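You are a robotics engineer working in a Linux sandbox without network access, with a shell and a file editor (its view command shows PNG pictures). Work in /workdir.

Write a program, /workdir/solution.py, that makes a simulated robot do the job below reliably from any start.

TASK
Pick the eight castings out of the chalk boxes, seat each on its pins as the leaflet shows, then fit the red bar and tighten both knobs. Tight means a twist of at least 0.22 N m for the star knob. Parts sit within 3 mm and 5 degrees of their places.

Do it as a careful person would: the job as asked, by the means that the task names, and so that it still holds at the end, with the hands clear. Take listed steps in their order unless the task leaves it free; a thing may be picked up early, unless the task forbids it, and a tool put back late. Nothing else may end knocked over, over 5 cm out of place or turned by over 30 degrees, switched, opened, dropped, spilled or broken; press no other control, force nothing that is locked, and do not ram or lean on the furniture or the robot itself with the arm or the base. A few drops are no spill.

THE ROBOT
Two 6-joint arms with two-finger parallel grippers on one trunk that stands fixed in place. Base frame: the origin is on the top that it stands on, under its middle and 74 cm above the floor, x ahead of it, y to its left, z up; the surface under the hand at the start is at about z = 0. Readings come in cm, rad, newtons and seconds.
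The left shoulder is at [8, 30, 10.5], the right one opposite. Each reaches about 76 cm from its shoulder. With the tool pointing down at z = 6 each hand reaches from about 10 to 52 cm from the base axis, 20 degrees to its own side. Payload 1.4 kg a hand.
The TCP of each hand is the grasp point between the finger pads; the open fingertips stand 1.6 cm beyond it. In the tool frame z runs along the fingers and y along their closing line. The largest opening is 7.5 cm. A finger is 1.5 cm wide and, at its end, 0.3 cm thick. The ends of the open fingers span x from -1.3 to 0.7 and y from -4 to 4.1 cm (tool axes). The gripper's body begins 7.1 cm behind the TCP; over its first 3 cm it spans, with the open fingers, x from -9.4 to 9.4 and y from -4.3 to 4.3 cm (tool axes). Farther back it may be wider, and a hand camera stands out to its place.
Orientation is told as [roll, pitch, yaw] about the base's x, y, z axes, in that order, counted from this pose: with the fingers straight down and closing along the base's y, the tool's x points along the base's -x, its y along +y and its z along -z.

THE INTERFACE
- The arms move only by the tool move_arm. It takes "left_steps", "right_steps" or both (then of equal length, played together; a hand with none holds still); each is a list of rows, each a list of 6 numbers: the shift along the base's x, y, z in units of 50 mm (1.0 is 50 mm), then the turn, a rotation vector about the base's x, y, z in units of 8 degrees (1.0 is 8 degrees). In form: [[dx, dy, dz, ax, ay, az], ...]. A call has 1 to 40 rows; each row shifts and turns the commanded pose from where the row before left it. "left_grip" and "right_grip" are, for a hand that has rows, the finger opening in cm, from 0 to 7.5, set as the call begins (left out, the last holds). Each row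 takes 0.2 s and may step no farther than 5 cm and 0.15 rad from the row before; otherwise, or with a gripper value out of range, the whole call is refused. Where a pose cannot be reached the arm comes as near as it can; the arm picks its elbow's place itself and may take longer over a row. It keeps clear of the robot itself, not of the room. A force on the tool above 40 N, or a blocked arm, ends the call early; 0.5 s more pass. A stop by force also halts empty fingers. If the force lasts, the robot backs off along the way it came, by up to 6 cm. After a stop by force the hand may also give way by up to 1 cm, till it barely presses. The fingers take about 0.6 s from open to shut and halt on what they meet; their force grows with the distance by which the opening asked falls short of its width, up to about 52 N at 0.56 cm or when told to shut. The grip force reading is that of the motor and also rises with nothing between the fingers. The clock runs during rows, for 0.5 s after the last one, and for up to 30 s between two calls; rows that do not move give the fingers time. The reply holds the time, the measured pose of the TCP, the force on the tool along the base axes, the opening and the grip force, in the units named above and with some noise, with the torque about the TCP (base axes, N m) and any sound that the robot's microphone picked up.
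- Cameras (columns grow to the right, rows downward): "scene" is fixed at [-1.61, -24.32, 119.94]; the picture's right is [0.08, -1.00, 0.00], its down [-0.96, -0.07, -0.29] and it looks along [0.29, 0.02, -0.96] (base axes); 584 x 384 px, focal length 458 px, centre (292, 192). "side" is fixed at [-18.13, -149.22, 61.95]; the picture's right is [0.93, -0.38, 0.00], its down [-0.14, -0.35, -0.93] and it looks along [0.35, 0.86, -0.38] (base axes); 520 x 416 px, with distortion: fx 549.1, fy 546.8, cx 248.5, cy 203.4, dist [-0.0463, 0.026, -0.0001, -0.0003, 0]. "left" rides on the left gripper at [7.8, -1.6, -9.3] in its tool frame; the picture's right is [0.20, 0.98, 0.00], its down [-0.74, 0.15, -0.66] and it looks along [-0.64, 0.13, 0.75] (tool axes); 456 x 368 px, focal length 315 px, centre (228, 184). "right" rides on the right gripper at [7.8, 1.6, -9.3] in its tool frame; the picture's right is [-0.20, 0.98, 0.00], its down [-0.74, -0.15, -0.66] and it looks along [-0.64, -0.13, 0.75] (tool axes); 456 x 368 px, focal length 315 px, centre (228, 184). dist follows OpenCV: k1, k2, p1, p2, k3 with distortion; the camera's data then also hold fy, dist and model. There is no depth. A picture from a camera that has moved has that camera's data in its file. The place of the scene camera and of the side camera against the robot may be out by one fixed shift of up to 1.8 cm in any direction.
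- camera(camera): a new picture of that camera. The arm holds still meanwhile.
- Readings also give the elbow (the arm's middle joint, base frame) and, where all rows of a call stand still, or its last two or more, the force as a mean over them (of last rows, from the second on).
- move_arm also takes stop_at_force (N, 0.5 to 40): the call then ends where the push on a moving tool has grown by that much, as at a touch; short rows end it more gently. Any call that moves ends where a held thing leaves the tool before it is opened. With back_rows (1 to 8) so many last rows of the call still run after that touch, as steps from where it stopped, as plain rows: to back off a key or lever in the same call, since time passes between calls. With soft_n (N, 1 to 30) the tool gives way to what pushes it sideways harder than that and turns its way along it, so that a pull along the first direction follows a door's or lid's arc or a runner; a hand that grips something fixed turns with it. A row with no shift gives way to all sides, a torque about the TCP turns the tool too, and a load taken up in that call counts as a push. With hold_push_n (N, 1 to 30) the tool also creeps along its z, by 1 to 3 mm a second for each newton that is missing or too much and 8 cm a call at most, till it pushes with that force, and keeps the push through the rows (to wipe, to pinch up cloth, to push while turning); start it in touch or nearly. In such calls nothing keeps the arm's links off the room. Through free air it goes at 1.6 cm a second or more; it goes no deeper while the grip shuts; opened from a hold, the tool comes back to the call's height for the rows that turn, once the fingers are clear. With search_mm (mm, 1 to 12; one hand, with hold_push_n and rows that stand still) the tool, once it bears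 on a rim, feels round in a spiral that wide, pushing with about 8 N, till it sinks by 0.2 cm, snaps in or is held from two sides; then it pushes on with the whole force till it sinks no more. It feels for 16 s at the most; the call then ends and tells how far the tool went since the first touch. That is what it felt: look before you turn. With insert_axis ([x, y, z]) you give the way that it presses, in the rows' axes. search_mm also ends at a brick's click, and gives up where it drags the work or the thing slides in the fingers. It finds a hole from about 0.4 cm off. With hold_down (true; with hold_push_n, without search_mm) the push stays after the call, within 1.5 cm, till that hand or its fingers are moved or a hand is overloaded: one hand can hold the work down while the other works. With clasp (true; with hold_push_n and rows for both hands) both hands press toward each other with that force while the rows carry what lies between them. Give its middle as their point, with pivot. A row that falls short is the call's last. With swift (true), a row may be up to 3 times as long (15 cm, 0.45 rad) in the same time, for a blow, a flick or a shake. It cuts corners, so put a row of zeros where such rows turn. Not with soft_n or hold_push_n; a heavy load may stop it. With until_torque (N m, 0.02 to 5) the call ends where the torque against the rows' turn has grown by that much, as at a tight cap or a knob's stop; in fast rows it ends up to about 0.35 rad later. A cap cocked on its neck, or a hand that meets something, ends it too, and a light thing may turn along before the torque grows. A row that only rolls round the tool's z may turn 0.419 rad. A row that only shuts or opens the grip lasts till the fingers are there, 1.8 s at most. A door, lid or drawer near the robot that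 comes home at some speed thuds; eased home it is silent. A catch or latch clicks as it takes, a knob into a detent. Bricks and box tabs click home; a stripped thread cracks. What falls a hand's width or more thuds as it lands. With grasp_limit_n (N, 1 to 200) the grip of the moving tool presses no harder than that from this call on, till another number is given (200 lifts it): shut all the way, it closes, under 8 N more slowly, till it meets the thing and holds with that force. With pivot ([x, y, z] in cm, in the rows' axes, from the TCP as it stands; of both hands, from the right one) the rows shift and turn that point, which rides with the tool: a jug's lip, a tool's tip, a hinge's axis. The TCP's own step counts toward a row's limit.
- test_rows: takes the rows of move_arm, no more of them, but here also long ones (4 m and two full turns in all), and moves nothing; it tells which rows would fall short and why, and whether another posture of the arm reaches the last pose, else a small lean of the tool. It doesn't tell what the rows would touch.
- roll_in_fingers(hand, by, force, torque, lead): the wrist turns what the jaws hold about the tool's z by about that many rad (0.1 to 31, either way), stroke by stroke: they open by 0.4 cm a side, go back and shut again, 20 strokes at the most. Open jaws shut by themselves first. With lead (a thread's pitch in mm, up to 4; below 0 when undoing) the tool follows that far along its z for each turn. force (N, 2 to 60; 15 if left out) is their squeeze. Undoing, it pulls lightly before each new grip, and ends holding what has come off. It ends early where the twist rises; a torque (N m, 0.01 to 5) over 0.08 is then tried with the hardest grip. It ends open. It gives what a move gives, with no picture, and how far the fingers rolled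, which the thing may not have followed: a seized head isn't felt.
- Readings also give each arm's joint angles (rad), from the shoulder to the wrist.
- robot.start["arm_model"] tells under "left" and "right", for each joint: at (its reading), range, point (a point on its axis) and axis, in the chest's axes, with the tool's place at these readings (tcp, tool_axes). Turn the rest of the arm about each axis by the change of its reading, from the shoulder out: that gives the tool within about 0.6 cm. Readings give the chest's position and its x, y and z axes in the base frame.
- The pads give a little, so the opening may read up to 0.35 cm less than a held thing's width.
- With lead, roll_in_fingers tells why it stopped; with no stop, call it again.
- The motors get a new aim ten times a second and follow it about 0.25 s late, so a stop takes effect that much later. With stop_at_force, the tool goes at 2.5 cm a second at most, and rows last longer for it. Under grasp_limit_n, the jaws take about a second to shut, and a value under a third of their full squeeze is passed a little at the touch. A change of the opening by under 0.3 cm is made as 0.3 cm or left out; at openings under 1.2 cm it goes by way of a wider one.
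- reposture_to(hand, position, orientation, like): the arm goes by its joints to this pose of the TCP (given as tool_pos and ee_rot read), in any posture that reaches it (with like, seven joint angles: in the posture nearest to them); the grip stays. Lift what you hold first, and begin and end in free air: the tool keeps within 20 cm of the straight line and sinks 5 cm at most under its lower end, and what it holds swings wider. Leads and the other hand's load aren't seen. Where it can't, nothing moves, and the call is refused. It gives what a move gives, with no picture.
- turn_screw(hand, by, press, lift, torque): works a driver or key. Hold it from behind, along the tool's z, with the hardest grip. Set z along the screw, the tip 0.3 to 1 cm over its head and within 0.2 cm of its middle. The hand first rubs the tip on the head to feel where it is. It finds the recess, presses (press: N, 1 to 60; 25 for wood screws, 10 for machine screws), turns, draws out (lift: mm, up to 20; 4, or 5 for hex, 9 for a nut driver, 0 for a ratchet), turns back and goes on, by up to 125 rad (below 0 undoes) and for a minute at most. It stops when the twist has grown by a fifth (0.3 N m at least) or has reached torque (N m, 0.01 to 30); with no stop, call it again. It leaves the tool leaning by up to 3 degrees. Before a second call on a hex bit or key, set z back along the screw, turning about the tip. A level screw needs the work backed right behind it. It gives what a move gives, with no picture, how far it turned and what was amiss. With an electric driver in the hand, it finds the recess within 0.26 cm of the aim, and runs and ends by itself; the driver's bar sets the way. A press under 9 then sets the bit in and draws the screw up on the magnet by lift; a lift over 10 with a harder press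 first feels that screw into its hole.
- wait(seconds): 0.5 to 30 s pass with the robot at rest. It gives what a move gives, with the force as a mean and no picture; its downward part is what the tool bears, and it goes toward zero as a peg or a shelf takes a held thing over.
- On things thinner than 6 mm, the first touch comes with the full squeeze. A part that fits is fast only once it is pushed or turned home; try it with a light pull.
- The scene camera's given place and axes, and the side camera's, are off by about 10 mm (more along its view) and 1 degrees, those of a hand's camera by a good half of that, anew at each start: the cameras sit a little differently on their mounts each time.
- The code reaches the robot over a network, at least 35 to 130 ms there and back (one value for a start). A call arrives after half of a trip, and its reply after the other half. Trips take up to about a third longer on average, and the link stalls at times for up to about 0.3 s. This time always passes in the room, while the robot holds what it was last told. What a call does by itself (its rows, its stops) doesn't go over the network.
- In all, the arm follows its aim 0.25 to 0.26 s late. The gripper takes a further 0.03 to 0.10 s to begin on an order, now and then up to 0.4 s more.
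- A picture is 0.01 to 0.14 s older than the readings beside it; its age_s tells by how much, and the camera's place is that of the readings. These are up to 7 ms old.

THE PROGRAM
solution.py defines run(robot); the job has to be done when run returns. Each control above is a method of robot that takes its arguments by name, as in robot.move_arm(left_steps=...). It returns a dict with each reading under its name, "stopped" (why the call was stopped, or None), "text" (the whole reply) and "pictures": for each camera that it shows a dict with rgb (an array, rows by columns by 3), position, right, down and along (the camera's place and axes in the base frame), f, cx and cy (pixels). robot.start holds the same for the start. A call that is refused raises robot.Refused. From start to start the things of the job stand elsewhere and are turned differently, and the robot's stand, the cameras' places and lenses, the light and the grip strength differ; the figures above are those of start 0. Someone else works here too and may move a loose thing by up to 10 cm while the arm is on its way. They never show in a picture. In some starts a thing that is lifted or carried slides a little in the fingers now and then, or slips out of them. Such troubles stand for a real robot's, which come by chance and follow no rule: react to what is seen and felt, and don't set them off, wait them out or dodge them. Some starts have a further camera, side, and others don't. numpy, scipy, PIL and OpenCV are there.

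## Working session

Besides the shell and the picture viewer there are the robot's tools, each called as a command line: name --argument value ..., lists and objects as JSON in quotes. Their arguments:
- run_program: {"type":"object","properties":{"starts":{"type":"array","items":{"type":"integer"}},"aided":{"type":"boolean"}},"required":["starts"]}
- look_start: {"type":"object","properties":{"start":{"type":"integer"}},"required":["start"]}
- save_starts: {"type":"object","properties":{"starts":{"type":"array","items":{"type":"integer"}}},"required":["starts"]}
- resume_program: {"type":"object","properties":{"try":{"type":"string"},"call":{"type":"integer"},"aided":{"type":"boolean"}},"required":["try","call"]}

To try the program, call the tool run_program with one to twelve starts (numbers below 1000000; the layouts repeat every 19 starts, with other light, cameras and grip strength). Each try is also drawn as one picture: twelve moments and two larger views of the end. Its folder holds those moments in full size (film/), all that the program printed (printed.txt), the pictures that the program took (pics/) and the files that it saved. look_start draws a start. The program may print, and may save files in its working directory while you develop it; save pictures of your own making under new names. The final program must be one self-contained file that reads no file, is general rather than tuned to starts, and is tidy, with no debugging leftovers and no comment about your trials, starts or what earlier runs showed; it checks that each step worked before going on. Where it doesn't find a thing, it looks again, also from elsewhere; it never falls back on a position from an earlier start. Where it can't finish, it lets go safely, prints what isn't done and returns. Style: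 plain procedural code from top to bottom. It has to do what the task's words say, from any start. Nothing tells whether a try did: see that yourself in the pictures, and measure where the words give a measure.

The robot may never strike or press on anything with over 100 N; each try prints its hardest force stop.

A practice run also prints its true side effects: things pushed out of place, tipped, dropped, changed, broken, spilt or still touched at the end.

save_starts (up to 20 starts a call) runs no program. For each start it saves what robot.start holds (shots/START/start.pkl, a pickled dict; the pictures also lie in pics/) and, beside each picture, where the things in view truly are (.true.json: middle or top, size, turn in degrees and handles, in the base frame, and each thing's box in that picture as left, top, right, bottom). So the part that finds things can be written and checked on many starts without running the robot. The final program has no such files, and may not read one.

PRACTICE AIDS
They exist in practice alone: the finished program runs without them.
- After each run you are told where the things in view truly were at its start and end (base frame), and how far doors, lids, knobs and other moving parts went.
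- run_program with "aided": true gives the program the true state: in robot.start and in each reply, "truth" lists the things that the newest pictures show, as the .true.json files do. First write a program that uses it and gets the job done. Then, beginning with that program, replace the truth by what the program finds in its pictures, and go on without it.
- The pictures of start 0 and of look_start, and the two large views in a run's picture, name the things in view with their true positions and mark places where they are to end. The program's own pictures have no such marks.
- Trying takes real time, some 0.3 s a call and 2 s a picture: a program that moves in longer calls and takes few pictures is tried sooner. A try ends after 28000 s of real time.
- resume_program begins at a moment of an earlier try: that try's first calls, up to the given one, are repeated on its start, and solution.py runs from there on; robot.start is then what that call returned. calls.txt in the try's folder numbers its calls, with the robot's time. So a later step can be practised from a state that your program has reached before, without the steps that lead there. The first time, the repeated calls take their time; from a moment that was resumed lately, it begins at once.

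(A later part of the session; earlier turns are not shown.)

```bash
cd /workdir && wc -l src/*.py && ls runs | tail -30
```

```text
   135 src/00_head.py
    96 src/10_geom.py
   115 src/20_edges.py
   200 src/30_models.py
   216 src/40_find.py
   290 src/50_arm.py
   151 src/60_see.py
   160 src/65_things.py
   120 src/70_plan.py
   132 src/75_fallen.py
   211 src/80_handle.py
   137 src/82_right.py
   105 src/85_knob.py
   104 src/90_run.py
  2172 total
014_start107
014_start108
014_start109
014_start110
014_start111
015_start209
015_start210
015_start211
015_start212
015_start213
015_start214
015_start218
015_start221
015_start222
015_start224
015_start225
015_start226
017_start218
018_start228
018_start230
018_start233
018_start234
018_start235
018_start236
018_start237
018_start238
018_start239
018_start242
018_start243
018_start246
```

```bash
cd /workdir && cat src/00_head.py src/30_models.py
```

```text
"""Load the pin jig: seat eight castings, fit the red keeper bar, tighten both star knobs.

Lengths are in cm and angles in rad. A pose is a 4 x 4 matrix. The scene camera gives the rough
places. The hand cameras give the exact ones: they see the fingers, the thing between them and
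the yellow outlines on the jig in one picture, so the arms' own errors drop out.
"""
import cv2
import numpy as np
from numpy.linalg import inv, norm
from scipy.ndimage import map_coordinates
from scipy.optimize import minimize
from scipy.spatial.distance import cdist
from scipy.spatial.transform import Rotation

DEG = np.pi / 180
PIXEL_WEIGHT = 0.5

# ---------------------------------------------------------------- the robot

SIDES = ("left", "right")
BASE = {"left": (6.0, 30.0), "right": (6.0, -30.0)}
SHOULDER_Z, SHOULDER_OUT, UPPER_ARM, FOREARM = 10.5, 2.0, 26.4, (24.5, 6.0)
WRIST, HAND, TCP_OUT = 7.39, 16.64, 4.4
DOWN = np.diag([-1.0, 1.0, -1.0, 1.0])
JOINT_RANGE = {"left": np.array([[-1.7, -1.2, 0.6, -1.5, -1.45, -2.03], [2.55, 2.0, 3.0, 1.52, 1.45, 2.03]]),
               "right": np.array([[-2.55, -1.2, 0.6, -1.5, -1.45, -2.03], [1.7, 2.0, 3.0, 1.52, 1.45, 2.03]])}
# Friction makes a joint trail its command by about TRAIL; LEVER is its distance from the tool.
TRAIL = np.array([0.4, 1.35, 1.2, 1.25, 0.97, 0.8]) * DEG
LEVER = np.array([40.0, 40.0, 36.0, 25.0, 18.0, 8.0])
# How far each joint gives, per cm of lever, under the weight of the bar.
GIVE = np.array([0.0, 0.05, 0.03, 0.3, 0.3, 0.3]) * DEG
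# Postures of the left arm: drawn in, turned out of the other's way, and out of the scene camera's view.
TUCKED = np.array([0.0, 0.0, 1.55, 1.35, 0.0, 0.0])
ASIDE = np.array([1.1, 0.0, 1.55, 1.35, 0.0, 0.0])
AWAY = np.array([2.45, 0.5, 1.2, 1.2, 0.0, 0.0])
OPEN, TIP = 7.5, 1.6
# Limits of the grip force, in N.
GENTLE, FIRM = 5.0, 200.0
# The hand may lean about its closing line, fingers outward, to reach farther.
LEANS = np.array([-24, -16, -8, 0, 8, 16, 24, 32, 38, 44]) * DEG
CAMERA_AT, VIEW_RAY = np.array([7.8, 0.0, -9.3]), np.array([-0.49, 0.0, 0.872])
# A finger's outline as its camera sees it, in tool axes, y counted from the gripping face.
FINGER_OUTLINE = np.array([[0.52, 2.23, -4.33], [0.57, 0.85, -1.17], [0.62, 0.31, 1.56],
                           [0.56, 0.05, 1.5], [-0.55, 0.04, 1.46], [-2.81, 0.12, -0.99]])
# Its cross sections: z, least x, greatest x, inner y, outer y.
FINGER_SECTIONS = [(1.55, -0.55, 0.62, 0.0, 0.3), (-1.15, -2.9, 0.6, 0.05, 0.85),
                   (-4.3, -5.8, 0.7, 0.15, 2.3), (-7.0, -7.5, 0.9, 0.3, 3.6)]
# The arms refuse poses at which one of these balls (x, y, z, radius in tool axes) meets the robot's
# body, taken as upright rounded boxes: x, y, half length, half width, height, rounding.
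GUARDS = np.array([(x, way * y, z, radius) for way in (-1, 1) for x, y, z, radius in
                   [(0.3, 4.9, -2.8, 1.3), (-0.5, 3.4, -4.8, 3.3), (-4.8, 0.6, -7.4, 6.9), (-4.8, 6.2, -5.6, 1.3),
                    (8.9, 2.0, -9.4, 2.0)]])
BODY = [(6, 30, 0, 0, 10.65, 5.8), (6, 30, 4.0, 11.8, 3.7, 0), (6, -30, 0, 0, 10.65, 5.8), (6, -30, 4.0, 11.8, 3.7, 0),
        (0, 0, 0, 0, 100, 4.0)]
POST_ROOM = 7.5

# ---------------------------------------------------------------- the work

# A casting is a set of bosses (x, y, radius, bore radius) joined by webs (boss, boss, half
# width at each end). Boss 0 lies under the bar; x points from there to the edge of the jig.
CASTING_HEIGHT, WEB_HEIGHT, WEB_RIB = 2.0, 1.1, (0.25, 1.5)
SHAPES = {
    "steering arm": dict(bosses=[(0, 0, 1.1, 0.5), (3.4, 0, 1.1, 0.5), (8.2, 2.6, 1.2, 0.6)],
                         webs=[(0, 1, 0.92, 0.92), (1, 2, 0.92, 0.72)], pinned=[0, 2]),
    "hub carrier": dict(bosses=[(0, 0, 1.1, 0.5), (4.4, 0, 2.1, 1.3), (8.4, 2.4, 0.9, 0.4)],
                        webs=[(0, 1, 0.82, 1.3), (1, 2, 1.1, 0.61)], pinned=[0, 1]),
    "drop link": dict(bosses=[(0, 0, 1.1, 0.5), (8.0, 0, 1.5, 0.8)],
                      webs=[(0, 1, 0.71, 0.9)], pinned=[0, 1]),
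    "caliper bracket": dict(bosses=[(0, 0, 1.1, 0.5), (8.4, 0, 1.1, 0.5), (3.0, 2.9, 1.0, 0.4)],
                            webs=[(0, 1, 0.61, 0.61), (1, 2, 0.61, 0.61), (0, 2, 0.61, 0.61)], pinned=[0, 1]),
    "wishbone": dict(bosses=[(0, 0, 1.1, 0.5), (7.8, 1.8, 1.0, 0.5), (7.8, -1.8, 1.0, 0.5)],
                     webs=[(0, 1, 0.62, 0.62), (0, 2, 0.62, 0.62)], pinned=[0, 1, 2]),
}
# Where the jaws take each shape: x, y, the directions of the jaws' faces in degrees, width, cost.
# Grips that cost ROUGH_GRIP or more serve mainly to move a casting to a handier place.
ROUGH_GRIP, SECOND_MOVE = 2.0, 40.0
GRIPS = {
    "steering arm": [(5.4, 1.1, [28], 1.7, 0.2), (3.37, 0.12, [14], 2.3, 0.6), (8.3, 2.65, [8, 48], 2.4, 2.0),
                     (8.4, 2.7, [-5, 62], 2.5, 3.0), (-0.2, 0, [-15, 15], 2.3, 2.5), (-0.3, 0, [-30, 30], 2.4, 3.5)],
    "hub carrier": [(4.4, 0, [5, 15, 25], 4.2, 0.0), (4.4, 0, [-5, 35], 4.2, 0.4), (4.4, 0, [-15, 45], 4.2, 1.0),
                    (4.4, 0, [-25, 55], 4.3, 2.5)],
    "drop link": [(4.2, 0, [0], 1.65, 0.0), (8.0, 0, [-25, -12, 12, 25], 3.0, 2.0), (8.2, 0, [-40, 40], 3.1, 3.0)],
    "caliper bracket": [(3.0, 1.65, [0], 4.5, 0.0), (3.0, 1.6, [-10, 10], 4.6, 2.0), (8.6, 0, [-28, -14], 2.4, 3.0),
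                        (-0.3, -0.1, [22, 37], 2.5, 3.5)],
    "wishbone": [(4.8, 0, [0], 3.9, 0.0), (7.8, 0, [0], 5.6, 2.0), (-0.2, 0, [-15, 15], 2.3, 3.0),
                 (-0.3, 0, [-30, 30], 2.4, 4.0)],
}
# The jaws open by SPARE more than a grip's width; where there is no room for that, by LEAST_SPARE.
SPARE, LEAST_SPARE = 2.0, 1.0
# A fallen thing may be met with the jaws turned by this much about their x and z.
SKEWS = np.array([(0, 0), (20, 0), (-20, 0), (0, 15), (0, -15)]) * DEG
# The nests in the leaflet's order: shape, hand (-1 is its mirror image), row, y on the jig.
NESTS = {
    "far steering arm": ("steering arm", 1, 1, 9.48), "far hub carrier": ("hub carrier", -1, 1, 4.21),
    "drop link": ("drop link", 1, 1, -3.61), "far caliper bracket": ("caliper bracket", -1, 1, -9.43),
    "near caliper bracket": ("caliper bracket", 1, -1, 12.23), "wishbone": ("wishbone", 1, -1, 3.61),
    "near steering arm": ("steering arm", -1, -1, -4.97), "near hub carrier": ("hub carrier", 1, -1, -10.23),
}
ROW_X, OUTLINE_GAP = 1.52, 0.1
# The jig's origin is the middle of its plate's top.
PLATE_HALF, PLATE_TOP = (12.5, 17.8), 1.2
PAD_TOP, INNER_PIN_TOP, PIN_TOP, POST_TOP, STUD_TOP, STUD_Y = 0.6, 2.4, 3.7, 2.6, 4.5, 15.8
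PAD_OUT, JIG_CELL = 0.35, 0.05
RIM_IN, RIM_OUT, RIM_Z, RING_POINTS = 0.01, 0.04, 0.03, 28
BAR_HALF, BAR_THICK, RIB_HALF, RIB_TOP = (17.2, 2.2), 0.8, (11.0, 0.6), 2.4
KNOB_HEIGHT, KNOB_HUB, STAR_FOOT, STAR_CORE, LOBE_OUT, LOBE_RADIUS = 2.7, 0.8, 1.57, 1.39, 1.376, 0.53
# A knob drops by LEAD_IN onto its stud before the thread takes. It is turned on to TIGHT (N m).
LEAD_IN, PITCH, TIGHT, KNOB_OPENING = 0.33, 0.125, 0.6, 5.8
# A thing is lined up HOVER over its pins. If it doesn't go on, it is aimed a little aside the next time.
HOVER = 0.5
NUDGES = [(0, 0), (0, 0), (0.17, 0), (-0.17, 0), (0, 0.17), (0, -0.17)]
# How far from its nest a thing may seem to lie, along its own axes, when it is on its pins.
IN_NEST = {"casting": (0.35, 0.35, 0.35), "bar": (0.8, 0.35, 0.5), "knob": (0.5, 0.5, 0.5)}
LEAFLET_SLOPE, WALL_X = 2.75, 75.0
# The robot's post and the feet of its arms: x, y, radius, height.
FIXTURES = [(0, 0, 6.5, 4.0), (0, 0, 4.0, 100.0), (6, 30, 5.5, 30.0), (6, -30, 5.5, 30.0)]
FOOT_PLATE = (3.6, 11.4)
# The height maps: corner and number of cells.
MAP, MAP_CELL = (np.array([-30.0, -105.0]), (440, 840)), 0.25
# Where things are looked for: corner and size.
TABLE = np.array([-10.0, -90.0]), (85, 180)

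# ---------------------------------------------------------------- the belief

# One vector holds what the hand cameras teach: the jig's x, y, yaw and z, the x, y and yaw of the
# loose thing in view, and for each arm six joint offsets, two sags and the camera's tilt.
JIG_AT, LOOSE_AT = slice(0, 4), slice(4, 7)
ARM_AT = {"left": slice(7, 18), "right": slice(18, 29)}
DOUBT = np.r_[4.0, 4.0, 0.05, 0.1, 4.0, 4.0, 0.5, np.tile(np.repeat([2.0, 0.7, 0.6], [6, 2, 3]) * DEG, 2)]
VIEW_NOISE = np.array([0.3 * DEG] * 3 + [0.12] * 3)
# The views that calibrate an arm: x and y on the jig, and the hand's turn in degrees.
JIG_VIEWS = [(0, 0, 0), (-4, 8, -70), (4, -8, 70), (4, 8, 0), (-4, -8, 0)]
# How far a fit may stray from its prior, for a thing on the table and for one in the hand.
ON_TABLE = np.array([0.015, 0.015, 0.1, 0.6, 0.6, 0.3])
IN_HAND = np.array([0.03, 0.03, 0.1, 0.3, 0.3, 0.1])


# ---------------------------------------------------------------- models of the things

def casting_shape(name):
    """Bosses, webs and nest of a casting, about the middle of its underside."""
    shape, hand, row, y = NESTS[name]
    bosses = np.array(SHAPES[shape]["bosses"], float) * [1, hand, 1, 1]
    middle = bosses[:, :2].mean(0)
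    bosses[:, :2] -= middle
    grips = [(x - middle[0], hand * y - middle[1], hand * angle * DEG + half, width, cost)
             for x, y, angles, width, cost in GRIPS[shape] for angle in angles for half in (0, np.pi)]
    return dict(SHAPES[shape], name=name, bosses=bosses, grips=grips,
                nest=flat(row * ROW_X, y, np.pi * (row < 0), PAD_TOP) @ shift(*middle))


def prism(circles, foot, top, step=0.2):
    """The convex solid round these circles (x, y, radius): outline points, their normals, and its two heights."""
    circles, ring = np.array(circles, float), spokes(72)[np.arange(73) % 72]
    outer = circles[(ring @ circles[:, :2].T + circles[:, 2]).argmax(1)]
    line = outer[:, :2] + outer[:, 2:] * ring
    length = np.r_[0, np.cumsum(norm(np.diff(line, axis=0), axis=1))]
    stops = np.linspace(0, length[-1], int(length[-1] / step), endpoint=False)
    columns = np.stack([np.interp(stops, length, column) for column in np.c_[line, ring].T], 1)
    return columns[:, :2], columns[:, 2:], foot, top


def solid(prisms):
    """A thing made of these prisms, with points all over it and its outermost points."""
    points = []
    for xy, normals, foot, top in prisms:
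        inner = grid_of(*[(half, MAP_CELL / 2) for half in np.ptp(xy, axis=0) / 2]) + (xy.max(0) + xy.min(0)) / 2
        inner = inner[(inner @ normals.T <= (xy * normals).sum(1)).all(1)]
        points += [at_height(inner, foot), at_height(inner, top)]
        points += [at_height(xy, z) for z in np.linspace(foot, top, int((top - foot) / 0.2) + 2)]
    points = np.concatenate(points)
    ways = grid_of(*[(1, 0.25)] * 3)
    corners = [np.concatenate([at_height(xy[(spokes(24) @ xy.T).argmax(1)], z) for z in heights])
               for xy, _, *heights in prisms]
    return dict(prisms=prisms, relief=points, corners=np.array(corners), spread=points.var(0),
                hull=points[np.unique((ways @ points.T).argmax(1))])


def casting_model(name):
    model = casting_shape(name)
    bosses, ring = model["bosses"], spokes(RING_POINTS)
    rims = [level_edges(np.r_[b[:2] + ring * (b[3] + RIM_IN), b[:2] + ring * (b[2] - RIM_OUT)],
                        CASTING_HEIGHT - RIM_Z, np.r_[ring, -ring]) for b in bosses]
    prisms = [prism([b[:3]], 0.0, CASTING_HEIGHT) for b in bosses]
    for i, j, half_i, half_j in model["webs"]:
        prisms += [prism([(*bosses[i, :2], half_i), (*bosses[j, :2], half_j)], 0.0, WEB_HEIGHT),
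                   prism([(*bosses[i, :2], WEB_RIB[0]), (*bosses[j, :2], WEB_RIB[0])], WEB_HEIGHT, WEB_RIB[1])]
    return dict(model, kind="casting", channel="shade", rims=np.concatenate(rims), weight=0.15, turns=1,
                marks=at_height(bosses[model["pinned"], :2], 0.0), entry=PIN_TOP - PAD_TOP,
                lines=[(x, y, 0.7, yaw, width) for x, y, yaw, width, _ in model["grips"]],
                **solid(prisms), **grip_table(model["grips"], 0.35))


def bar_model():
    corners = grid_of((1, 2), (1, 2))
    prisms = [prism(at_height(corners * np.subtract(BAR_HALF, 0.6), 0.6), 0.0, BAR_THICK),
              prism(at_height(corners * np.subtract(RIB_HALF, 0.1), 0.1), BAR_THICK, RIB_TOP, 0.3)]
    grips = [(0.0, 0.0, yaw, 2 * RIB_HALF[1], 0.0) for yaw in (0, np.pi)]
    lines = [(0, 0, z, yaw, 2 * half[1]) for z, half in ((1.8, RIB_HALF), (0.4, BAR_HALF)) for yaw in (0, np.pi)]
    return dict(name="red bar", kind="bar", channel="red", polarity=-1, weight=1.0, turns=2, lines=lines,
                nest=flat(0, 0, np.pi / 2, POST_TOP), marks=np.array([(-STUD_Y, 0, 0), (STUD_Y, 0, 0)]),
                entry=STUD_TOP - POST_TOP, **solid(prisms), **grip_table(grips, BAR_THICK + 0.4))


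def knob_model(name, way):
    star = [(0, 0, STAR_CORE)] + [(*LOBE_OUT * lobe, LOBE_RADIUS) for lobe in spokes(6)]
    prisms = [prism([circle], STAR_FOOT + 0.05, KNOB_HEIGHT - 0.05, 0.14) for circle in star]
    prisms.append(prism([(0, 0, KNOB_HUB)], 0.1, STAR_FOOT))
    width = 2 * (LOBE_OUT * np.sin(60 * DEG) + LOBE_RADIUS)
    grips = [(0.0, 0.0, (60 * k + off) * DEG, *((3.8, ROUGH_GRIP) if off else (width, 0.0)))
             for k in range(6) for off in (0, 15, 45)]
    lines = [(0, 0, z, k * 15 * DEG, across) for k in range(24) for z, across in ((2.1, 3.65), (0.7, 2 * KNOB_HUB))]
    return dict(name=name, kind="knob", channel="shade", polarity=1, weight=0.0, turns=24, lines=lines,
                nest=flat(0, way * STUD_Y, 0, POST_TOP + BAR_THICK), marks=np.zeros((1, 3)),
                entry=STUD_TOP - POST_TOP - BAR_THICK, **solid(prisms), **grip_table(grips, 1.0, 0.55))


def grip_table(grips, floor, beyond=0.0):
    """Each grip at each lean, as the tool's pose on the thing, with the fingertips at height floor.

    Leaning fingers reach past the grip's middle, by beyond times the sine of their lean.
    """
    table = []
    for x, y, yaw, width, cost in grips:
        for lean in LEANS:
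            pose = flat(x, y, yaw) @ shift(beyond * np.sin(lean)) @ turn(y=-lean) @ DOWN
            pose = pose @ shift(0.25 * np.sin(3 * lean), 0, -0.85)
            lowest = apply(pose, [(-0.55, 0, TIP), (0.6, 0, TIP)])[:, 2].min()
            table.append((shift(z=floor - lowest) @ pose, width, lean, cost >= ROUGH_GRIP,
                          cost + ((lean - 6 * DEG) / 0.35) ** 2))
    columns = dict(zip(("grips", "widths", "leans", "rough", "costs"), map(np.array, zip(*table))))
    return dict(columns, setbacks={side: np.zeros(len(table)) for side in SIDES})


def cover(pic, model, T):
    """1 where a thing at this pose would show in the picture."""
    mask = np.zeros(pic["shade"].shape, np.uint8)
    corners = apply(inv(pic["pose"]) @ T, model["corners"])
    pixels = (corners[..., :2] / np.maximum(corners[..., 2:], 0.1) * pic["f"] + [pic["cx"], pic["cy"]]) * 8 - 4
    for outline, ahead in zip(pixels.astype(np.int32), corners[..., 2] > 1.5):
        if ahead.any():
            cv2.fillConvexPoly(mask, cv2.convexHull(outline[ahead]), 1, shift=3)
    return mask


def silhouette(model, pic, T):
    """The edge model of the outline that a thing at this pose shows to the camera, as if darker than all behind it."""
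    eye, edges = apply(inv(T), pic["pose"][:3, 3]), []
    for xy, normals, foot, top in model["prisms"]:
        facing = ((eye[:2] - xy) * normals).sum(1) > 0
        for z, shown in ((top, eye[2] > top), (foot, eye[2] < foot)):
            rim = level_edges(xy, z, normals)
            rim[:, 2, 2] += 0.02 if z == top else -0.02
            edges.append(rim[facing != shown])
        heights = np.arange(foot + 0.1, top, 0.2)
        for k in np.flatnonzero(facing != np.roll(facing, 1)):
            points = at_height(np.tile(xy[k], (len(heights), 1)), heights)
            edges.append(edge_points(points, np.array([0, 0, 1.0]), at_height(normals[k], 0.0)))
    edges = np.concatenate(edges)
    uv, normal = edge_pixels(pic, T, edges)
    covered = sample(cover(pic, model, T).astype(np.float32), (uv + 2.5 * normal)[None])[0]
    return edges[(covered < 0.3) | ~in_sight(pic, uv)]


def edges_of(model, pic, T):
    """A casting's bright rims; of the bar or a knob, the outline that it shows to this camera."""
    if "rims" in model:
        return model["rims"]
    edges = silhouette(model, pic, T)
    edges[:, 2] = edges[:, 0] + model["polarity"] * (edges[:, 2] - edges[:, 0])
    return edges


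def outline_distance(model, xy):
    """How far points lie outside a casting's outline, seen from above."""
    bosses = model["bosses"]
    distance = (norm(xy[:, None] - bosses[:, :2], axis=2) - bosses[:, 2]).min(1)
    for i, j, half_i, half_j in model["webs"]:
        start, span = bosses[i, :2], bosses[j, :2] - bosses[i, :2]
        t = np.clip((xy - start) @ span / (span @ span), 0, 1)
        distance = np.minimum(distance, norm(xy - start - t[:, None] * span, axis=1) - half_i - t * (half_j - half_i))
    return distance


def jig_map():
    """The distance to the nearest yellow outline, on a grid of JIG_CELL over the plate."""
    xy = grid_of((PLATE_HALF[0] + 2, JIG_CELL), (PLATE_HALF[1] + 2, JIG_CELL))
    distance = np.min([outline_distance(model, apply(inv(model["nest"]), at_height(xy, 0.0))[:, :2])
                       for model in map(casting_shape, NESTS)], 0) - OUTLINE_GAP
    return distance.reshape(len(np.unique(xy[:, 0])), -1)


def jig_model():
    """The pads, pins, posts and studs of the jig, and in its relief also the plate's top."""
    prisms = []
    for model in map(casting_shape, NESTS):
        bores = np.c_[apply(model["nest"], at_height(model["bosses"][:, :2], 0.0))[:, :2], model["bosses"][:, 3]]
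        prisms += [prism([bore + [0, 0, PAD_OUT]], 0.0, PAD_TOP) for bore in bores]
        prisms += [prism([bore], PAD_TOP, top)
                   for bore, top in zip(bores[model["pinned"]], (INNER_PIN_TOP, PIN_TOP, PIN_TOP))]
    for y in (-STUD_Y, STUD_Y):
        prisms += [prism([(0, y, 1.0)], 0.0, POST_TOP), prism([(0, y, 0.4)], POST_TOP, STUD_TOP)]
    model = solid(prisms)
    plate = at_height(grid_of((PLATE_HALF[0], MAP_CELL / 2), (PLATE_HALF[1], MAP_CELL / 2)), 0.0)
    return dict(model, relief=np.r_[model["relief"], plate])


def body_model():
    """The robot's post, the feet of its arms and their plates, as far up as a hand's camera may see them."""
    plates = [prism(at_height(grid_of((1, 2), (1, 2)) * FOOT_PLATE + BASE[side], 0.5), 0.0, 0.5) for side in SIDES]
    return solid(plates + [prism([circle], 0.0, min(height, 22.0)) for *circle, height in FIXTURES])


def finger_edges(gap):
    edges = []
    for way in (-1, 1):
        corners = (FINGER_OUTLINE + [0, gap / 2, 0]) * [1, way, 1]
        outward = [(0, way, 0), (0, way, 0), (0, 0, 1), (-0.5, -way, 0.5), (-1, -way, 0)]
        for start, end, out, count in zip(corners, corners[1:], outward, (10, 10, 3, 4, 14)):
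            points = start + (np.arange(count)[:, None] + 0.5) / count * (end - start)
            edges.append(edge_points(points, (end - start) / norm(end - start), np.array(out, float)))
    return np.concatenate(edges)


def finger_mask(pic, tool, gap):
    """1 where the hand hides the view of its own camera."""
    mask = np.zeros(pic["shade"].shape, np.uint8)
    for way in (-1, 1):
        corners = [project(pic, tool, [(x, way * (gap / 2 + y), z) for x, y in
                                       ((back, inner), (front, inner), (front, outer))])
                   for z, back, front, inner, outer in FINGER_SECTIONS]
        for pair in zip(corners, corners[1:]):
            cv2.fillConvexPoly(mask, cv2.convexHull(np.concatenate(pair).astype(np.int32)), 1)
    mask[-45:] = 1
    return cv2.dilate(mask, np.ones((7, 7), np.uint8)).astype(np.float32)
```

```bash
cd /workdir && cat src/70_plan.py
```

```text
# ---------------------------------------------------------------- planning

def backed(poses, rise):
    """Tool poses drawn back along the fingers till they are this much higher."""
    result = np.array(poses)
    result[..., :3, 3] += poses[..., :3, 2] * rise / np.minimum(poses[..., 2:3, 2], -0.6)
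    return result


def reach_costs(job, side, poses, above):
    """Rules out the poses beyond the arm's limits, and makes those near them dear."""
    room = np.minimum(leeway(job, side, poses), leeway(job, side, above))
    stretch = norm(poses[..., :2, 3] - BASE[side], axis=-1)
    costs = np.interp(room, [-0.035, 0, 0.04, 0.15], [10, 2.5, 0.7, 0]) + (stretch / 50) ** 2
    return np.where(room > -0.035, costs, np.inf)


def room_costs(job, poses, gaps, grazes=0):
    """Rules out the poses at which the hand, opened this wide, would touch something; a close pass is dear.

    So many points of the fingers may graze something, at a cost.
    """
    costs, gaps = np.zeros(len(poses)), np.ceil(4 * gaps) / 4
    for gap in np.unique(gaps):
        points, which = hand_points(gap), gaps == gap
        on_body = points[:, 2] <= -4.5
        close = heights_over(job["close map"], poses[which], points)
        count = (close[:, ~on_body] <= 0.1).sum(1)
        wide = clearance(job["wide map"], poses[which], points[on_body])
        costs[which] = np.where((count <= grazes) & (close[:, on_body].min(1) > 0.8),
                                np.interp(wide, [-20, 0, 0.5, 2], [20, 8, 1.5, 0]) + 1.5 * count, np.inf)
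    return costs


def room_above(job, pose, gap, top):
    """How far the hand has to draw back from this pose for its fingertips to be over top and clear of all else."""
    rises = top - apply(pose, (0, 0, TIP))[2] + np.arange(0, 3.0, 0.25)
    clear = clearance(job["wide map"], np.array([backed(pose, rise) for rise in rises]), hand_points(gap)) > 0.3
    return rises[np.r_[clear[:-1], True].argmax()]


def table_costs(job, side, model, place, spare=SPARE):
    """For each grip, the cost of taking the thing from this place on the table or leaving it there."""
    poses = place @ model["grips"]
    crowded = clearance(job["wide map"], poses, grid_of((0.5, 1), (3.0, 1), (0, 1)) + [0, 0, TIP]) < 0
    room = room_costs(job, poses, model["widths"] + spare, 0 if spare == SPARE else 8)
    return reach_costs(job, side, poses, backed(poses, 4.0)) + room + crowded


def nest_costs(job, side, model):
    """For each grip, the least cost of fitting the thing, and by how much it is then turned in its nest."""
    turns = np.arange(model["turns"]) * 2 * np.pi / model["turns"]
    costs = []
    for angle in turns:
        poses = jig_of(job["belief"]) @ model["nest"] @ turn(z=angle) @ model["grips"]
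        cost = reach_costs(job, side, poses, shift(z=model["entry"] + 1.5) @ poses)
        cost += room_costs(job, poses, model["widths"] + 0.9)
        if model["kind"] == "knob":
            cost += np.where((model["leans"] == 0) & ~model["rough"], abs(joints_for(job, side, poses)[:, 5]), np.inf)
        costs.append(2 * cost + model["costs"] + model["setbacks"][side] + 8 * model["rough"])
    return np.min(costs, 0), turns[np.argmin(costs, 0)]


def free_spots(job, model):
    """Places on the table where the thing could lie with room all round it."""
    spots = np.array([flat(x + 28, y, yaw * DEG) for x, y, yaw in grid_of((18, 3), (54, 3), (165, 30))])
    spots = spots[abs(spots[:, 1, 3] - job["belief"][JIG_AT][1]) < 56]
    outline = cv2.convexHull(model["relief"][:, :2].astype(np.float32))[::2, 0]
    points = at_height(np.r_[outline + 1.0 * outline / norm(outline, axis=1, keepdims=True),
                             model["relief"][::251, :2]], 0.0)
    return spots[clearance(job["wide map"] + ~job["bare"], spots, points) > -0.1]


def plan_move(job, name, spare=SPARE, ferry=True):
    """The hand, grip and goal for a thing: its nest, or else a spot from which a new grip gets it there."""
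    model, place = job["models"][name], levelled(job["places"][name], 0.0)
    draw_maps(job, name)
    take = np.array([table_costs(job, side, model, place, spare) + model["setbacks"][side] for side in SIDES])
    fit, turns = np.swapaxes([nest_costs(job, side, model) for side in SIDES], 0, 1)
    best = np.unravel_index((take + fit).argmin(), take.shape)
    cost, plan = (take + fit)[best], dict(side=SIDES[best[0]], grip=best[1], spot=None, turn=turns[best])
    if ferry and cost > fit.min() + 4.0 and np.isfinite(take).any():
        detour, other = plan_ferry(job, model, place, take + model["costs"], fit)
        cost, plan = (detour, other) if detour + 1.0 < cost else (cost, plan)
    return dict(plan, spare=spare) if np.isfinite(cost) else None


def plan_ferry(job, model, place, take, fit):
    """The best spot on the table to move a thing to, given the costs of taking it and of fitting it."""
    note_bare_table(job, scene_picture(job))
    spots = free_spots(job, model)
    way = 0.02 * norm(spots[:, :2, 3] - place[:2, 3], axis=1)

    def by_reach(side, costs):
        cheapest = np.argsort(costs)[:16]
        poses = spots[:, None] @ model["grips"][cheapest]
        return np.minimum((reach_costs(job, side, poses, poses) + costs[cheapest]).min(1), SECOND_MOVE)

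    guess = way + sum(np.minimum(*map(by_reach, SIDES, leg)) for leg in (take, fit))
    best, hits = (np.inf, None), 0
    for k in np.argsort(guess)[:1200:3]:
        there = np.array([table_costs(job, side, model, spots[k]) for side in SIDES])
        onward = min((there + fit).min(), SECOND_MOVE - np.isfinite(there).mean())
        index, grip = np.unravel_index((take + there).argmin(), there.shape)
        total = (take + there)[index, grip] + way[k] + onward
        if total < best[0]:
            best = (total, dict(side=SIDES[index], grip=grip, spot=spots[k], turn=0.0))
        hits += total < SECOND_MOVE - 1
        if hits >= 25:
            break
    return best


def note_setback(job, name, plan):
    """Makes a grip that didn't work, and those like it, dearer from now on."""
    model = job["models"][name]
    apart = norm(model["grips"] - model["grips"][plan["grip"]], axis=(1, 2))
    model["setbacks"][plan["side"]] += 1.5 * np.exp(-(apart / 0.4) ** 2)
```

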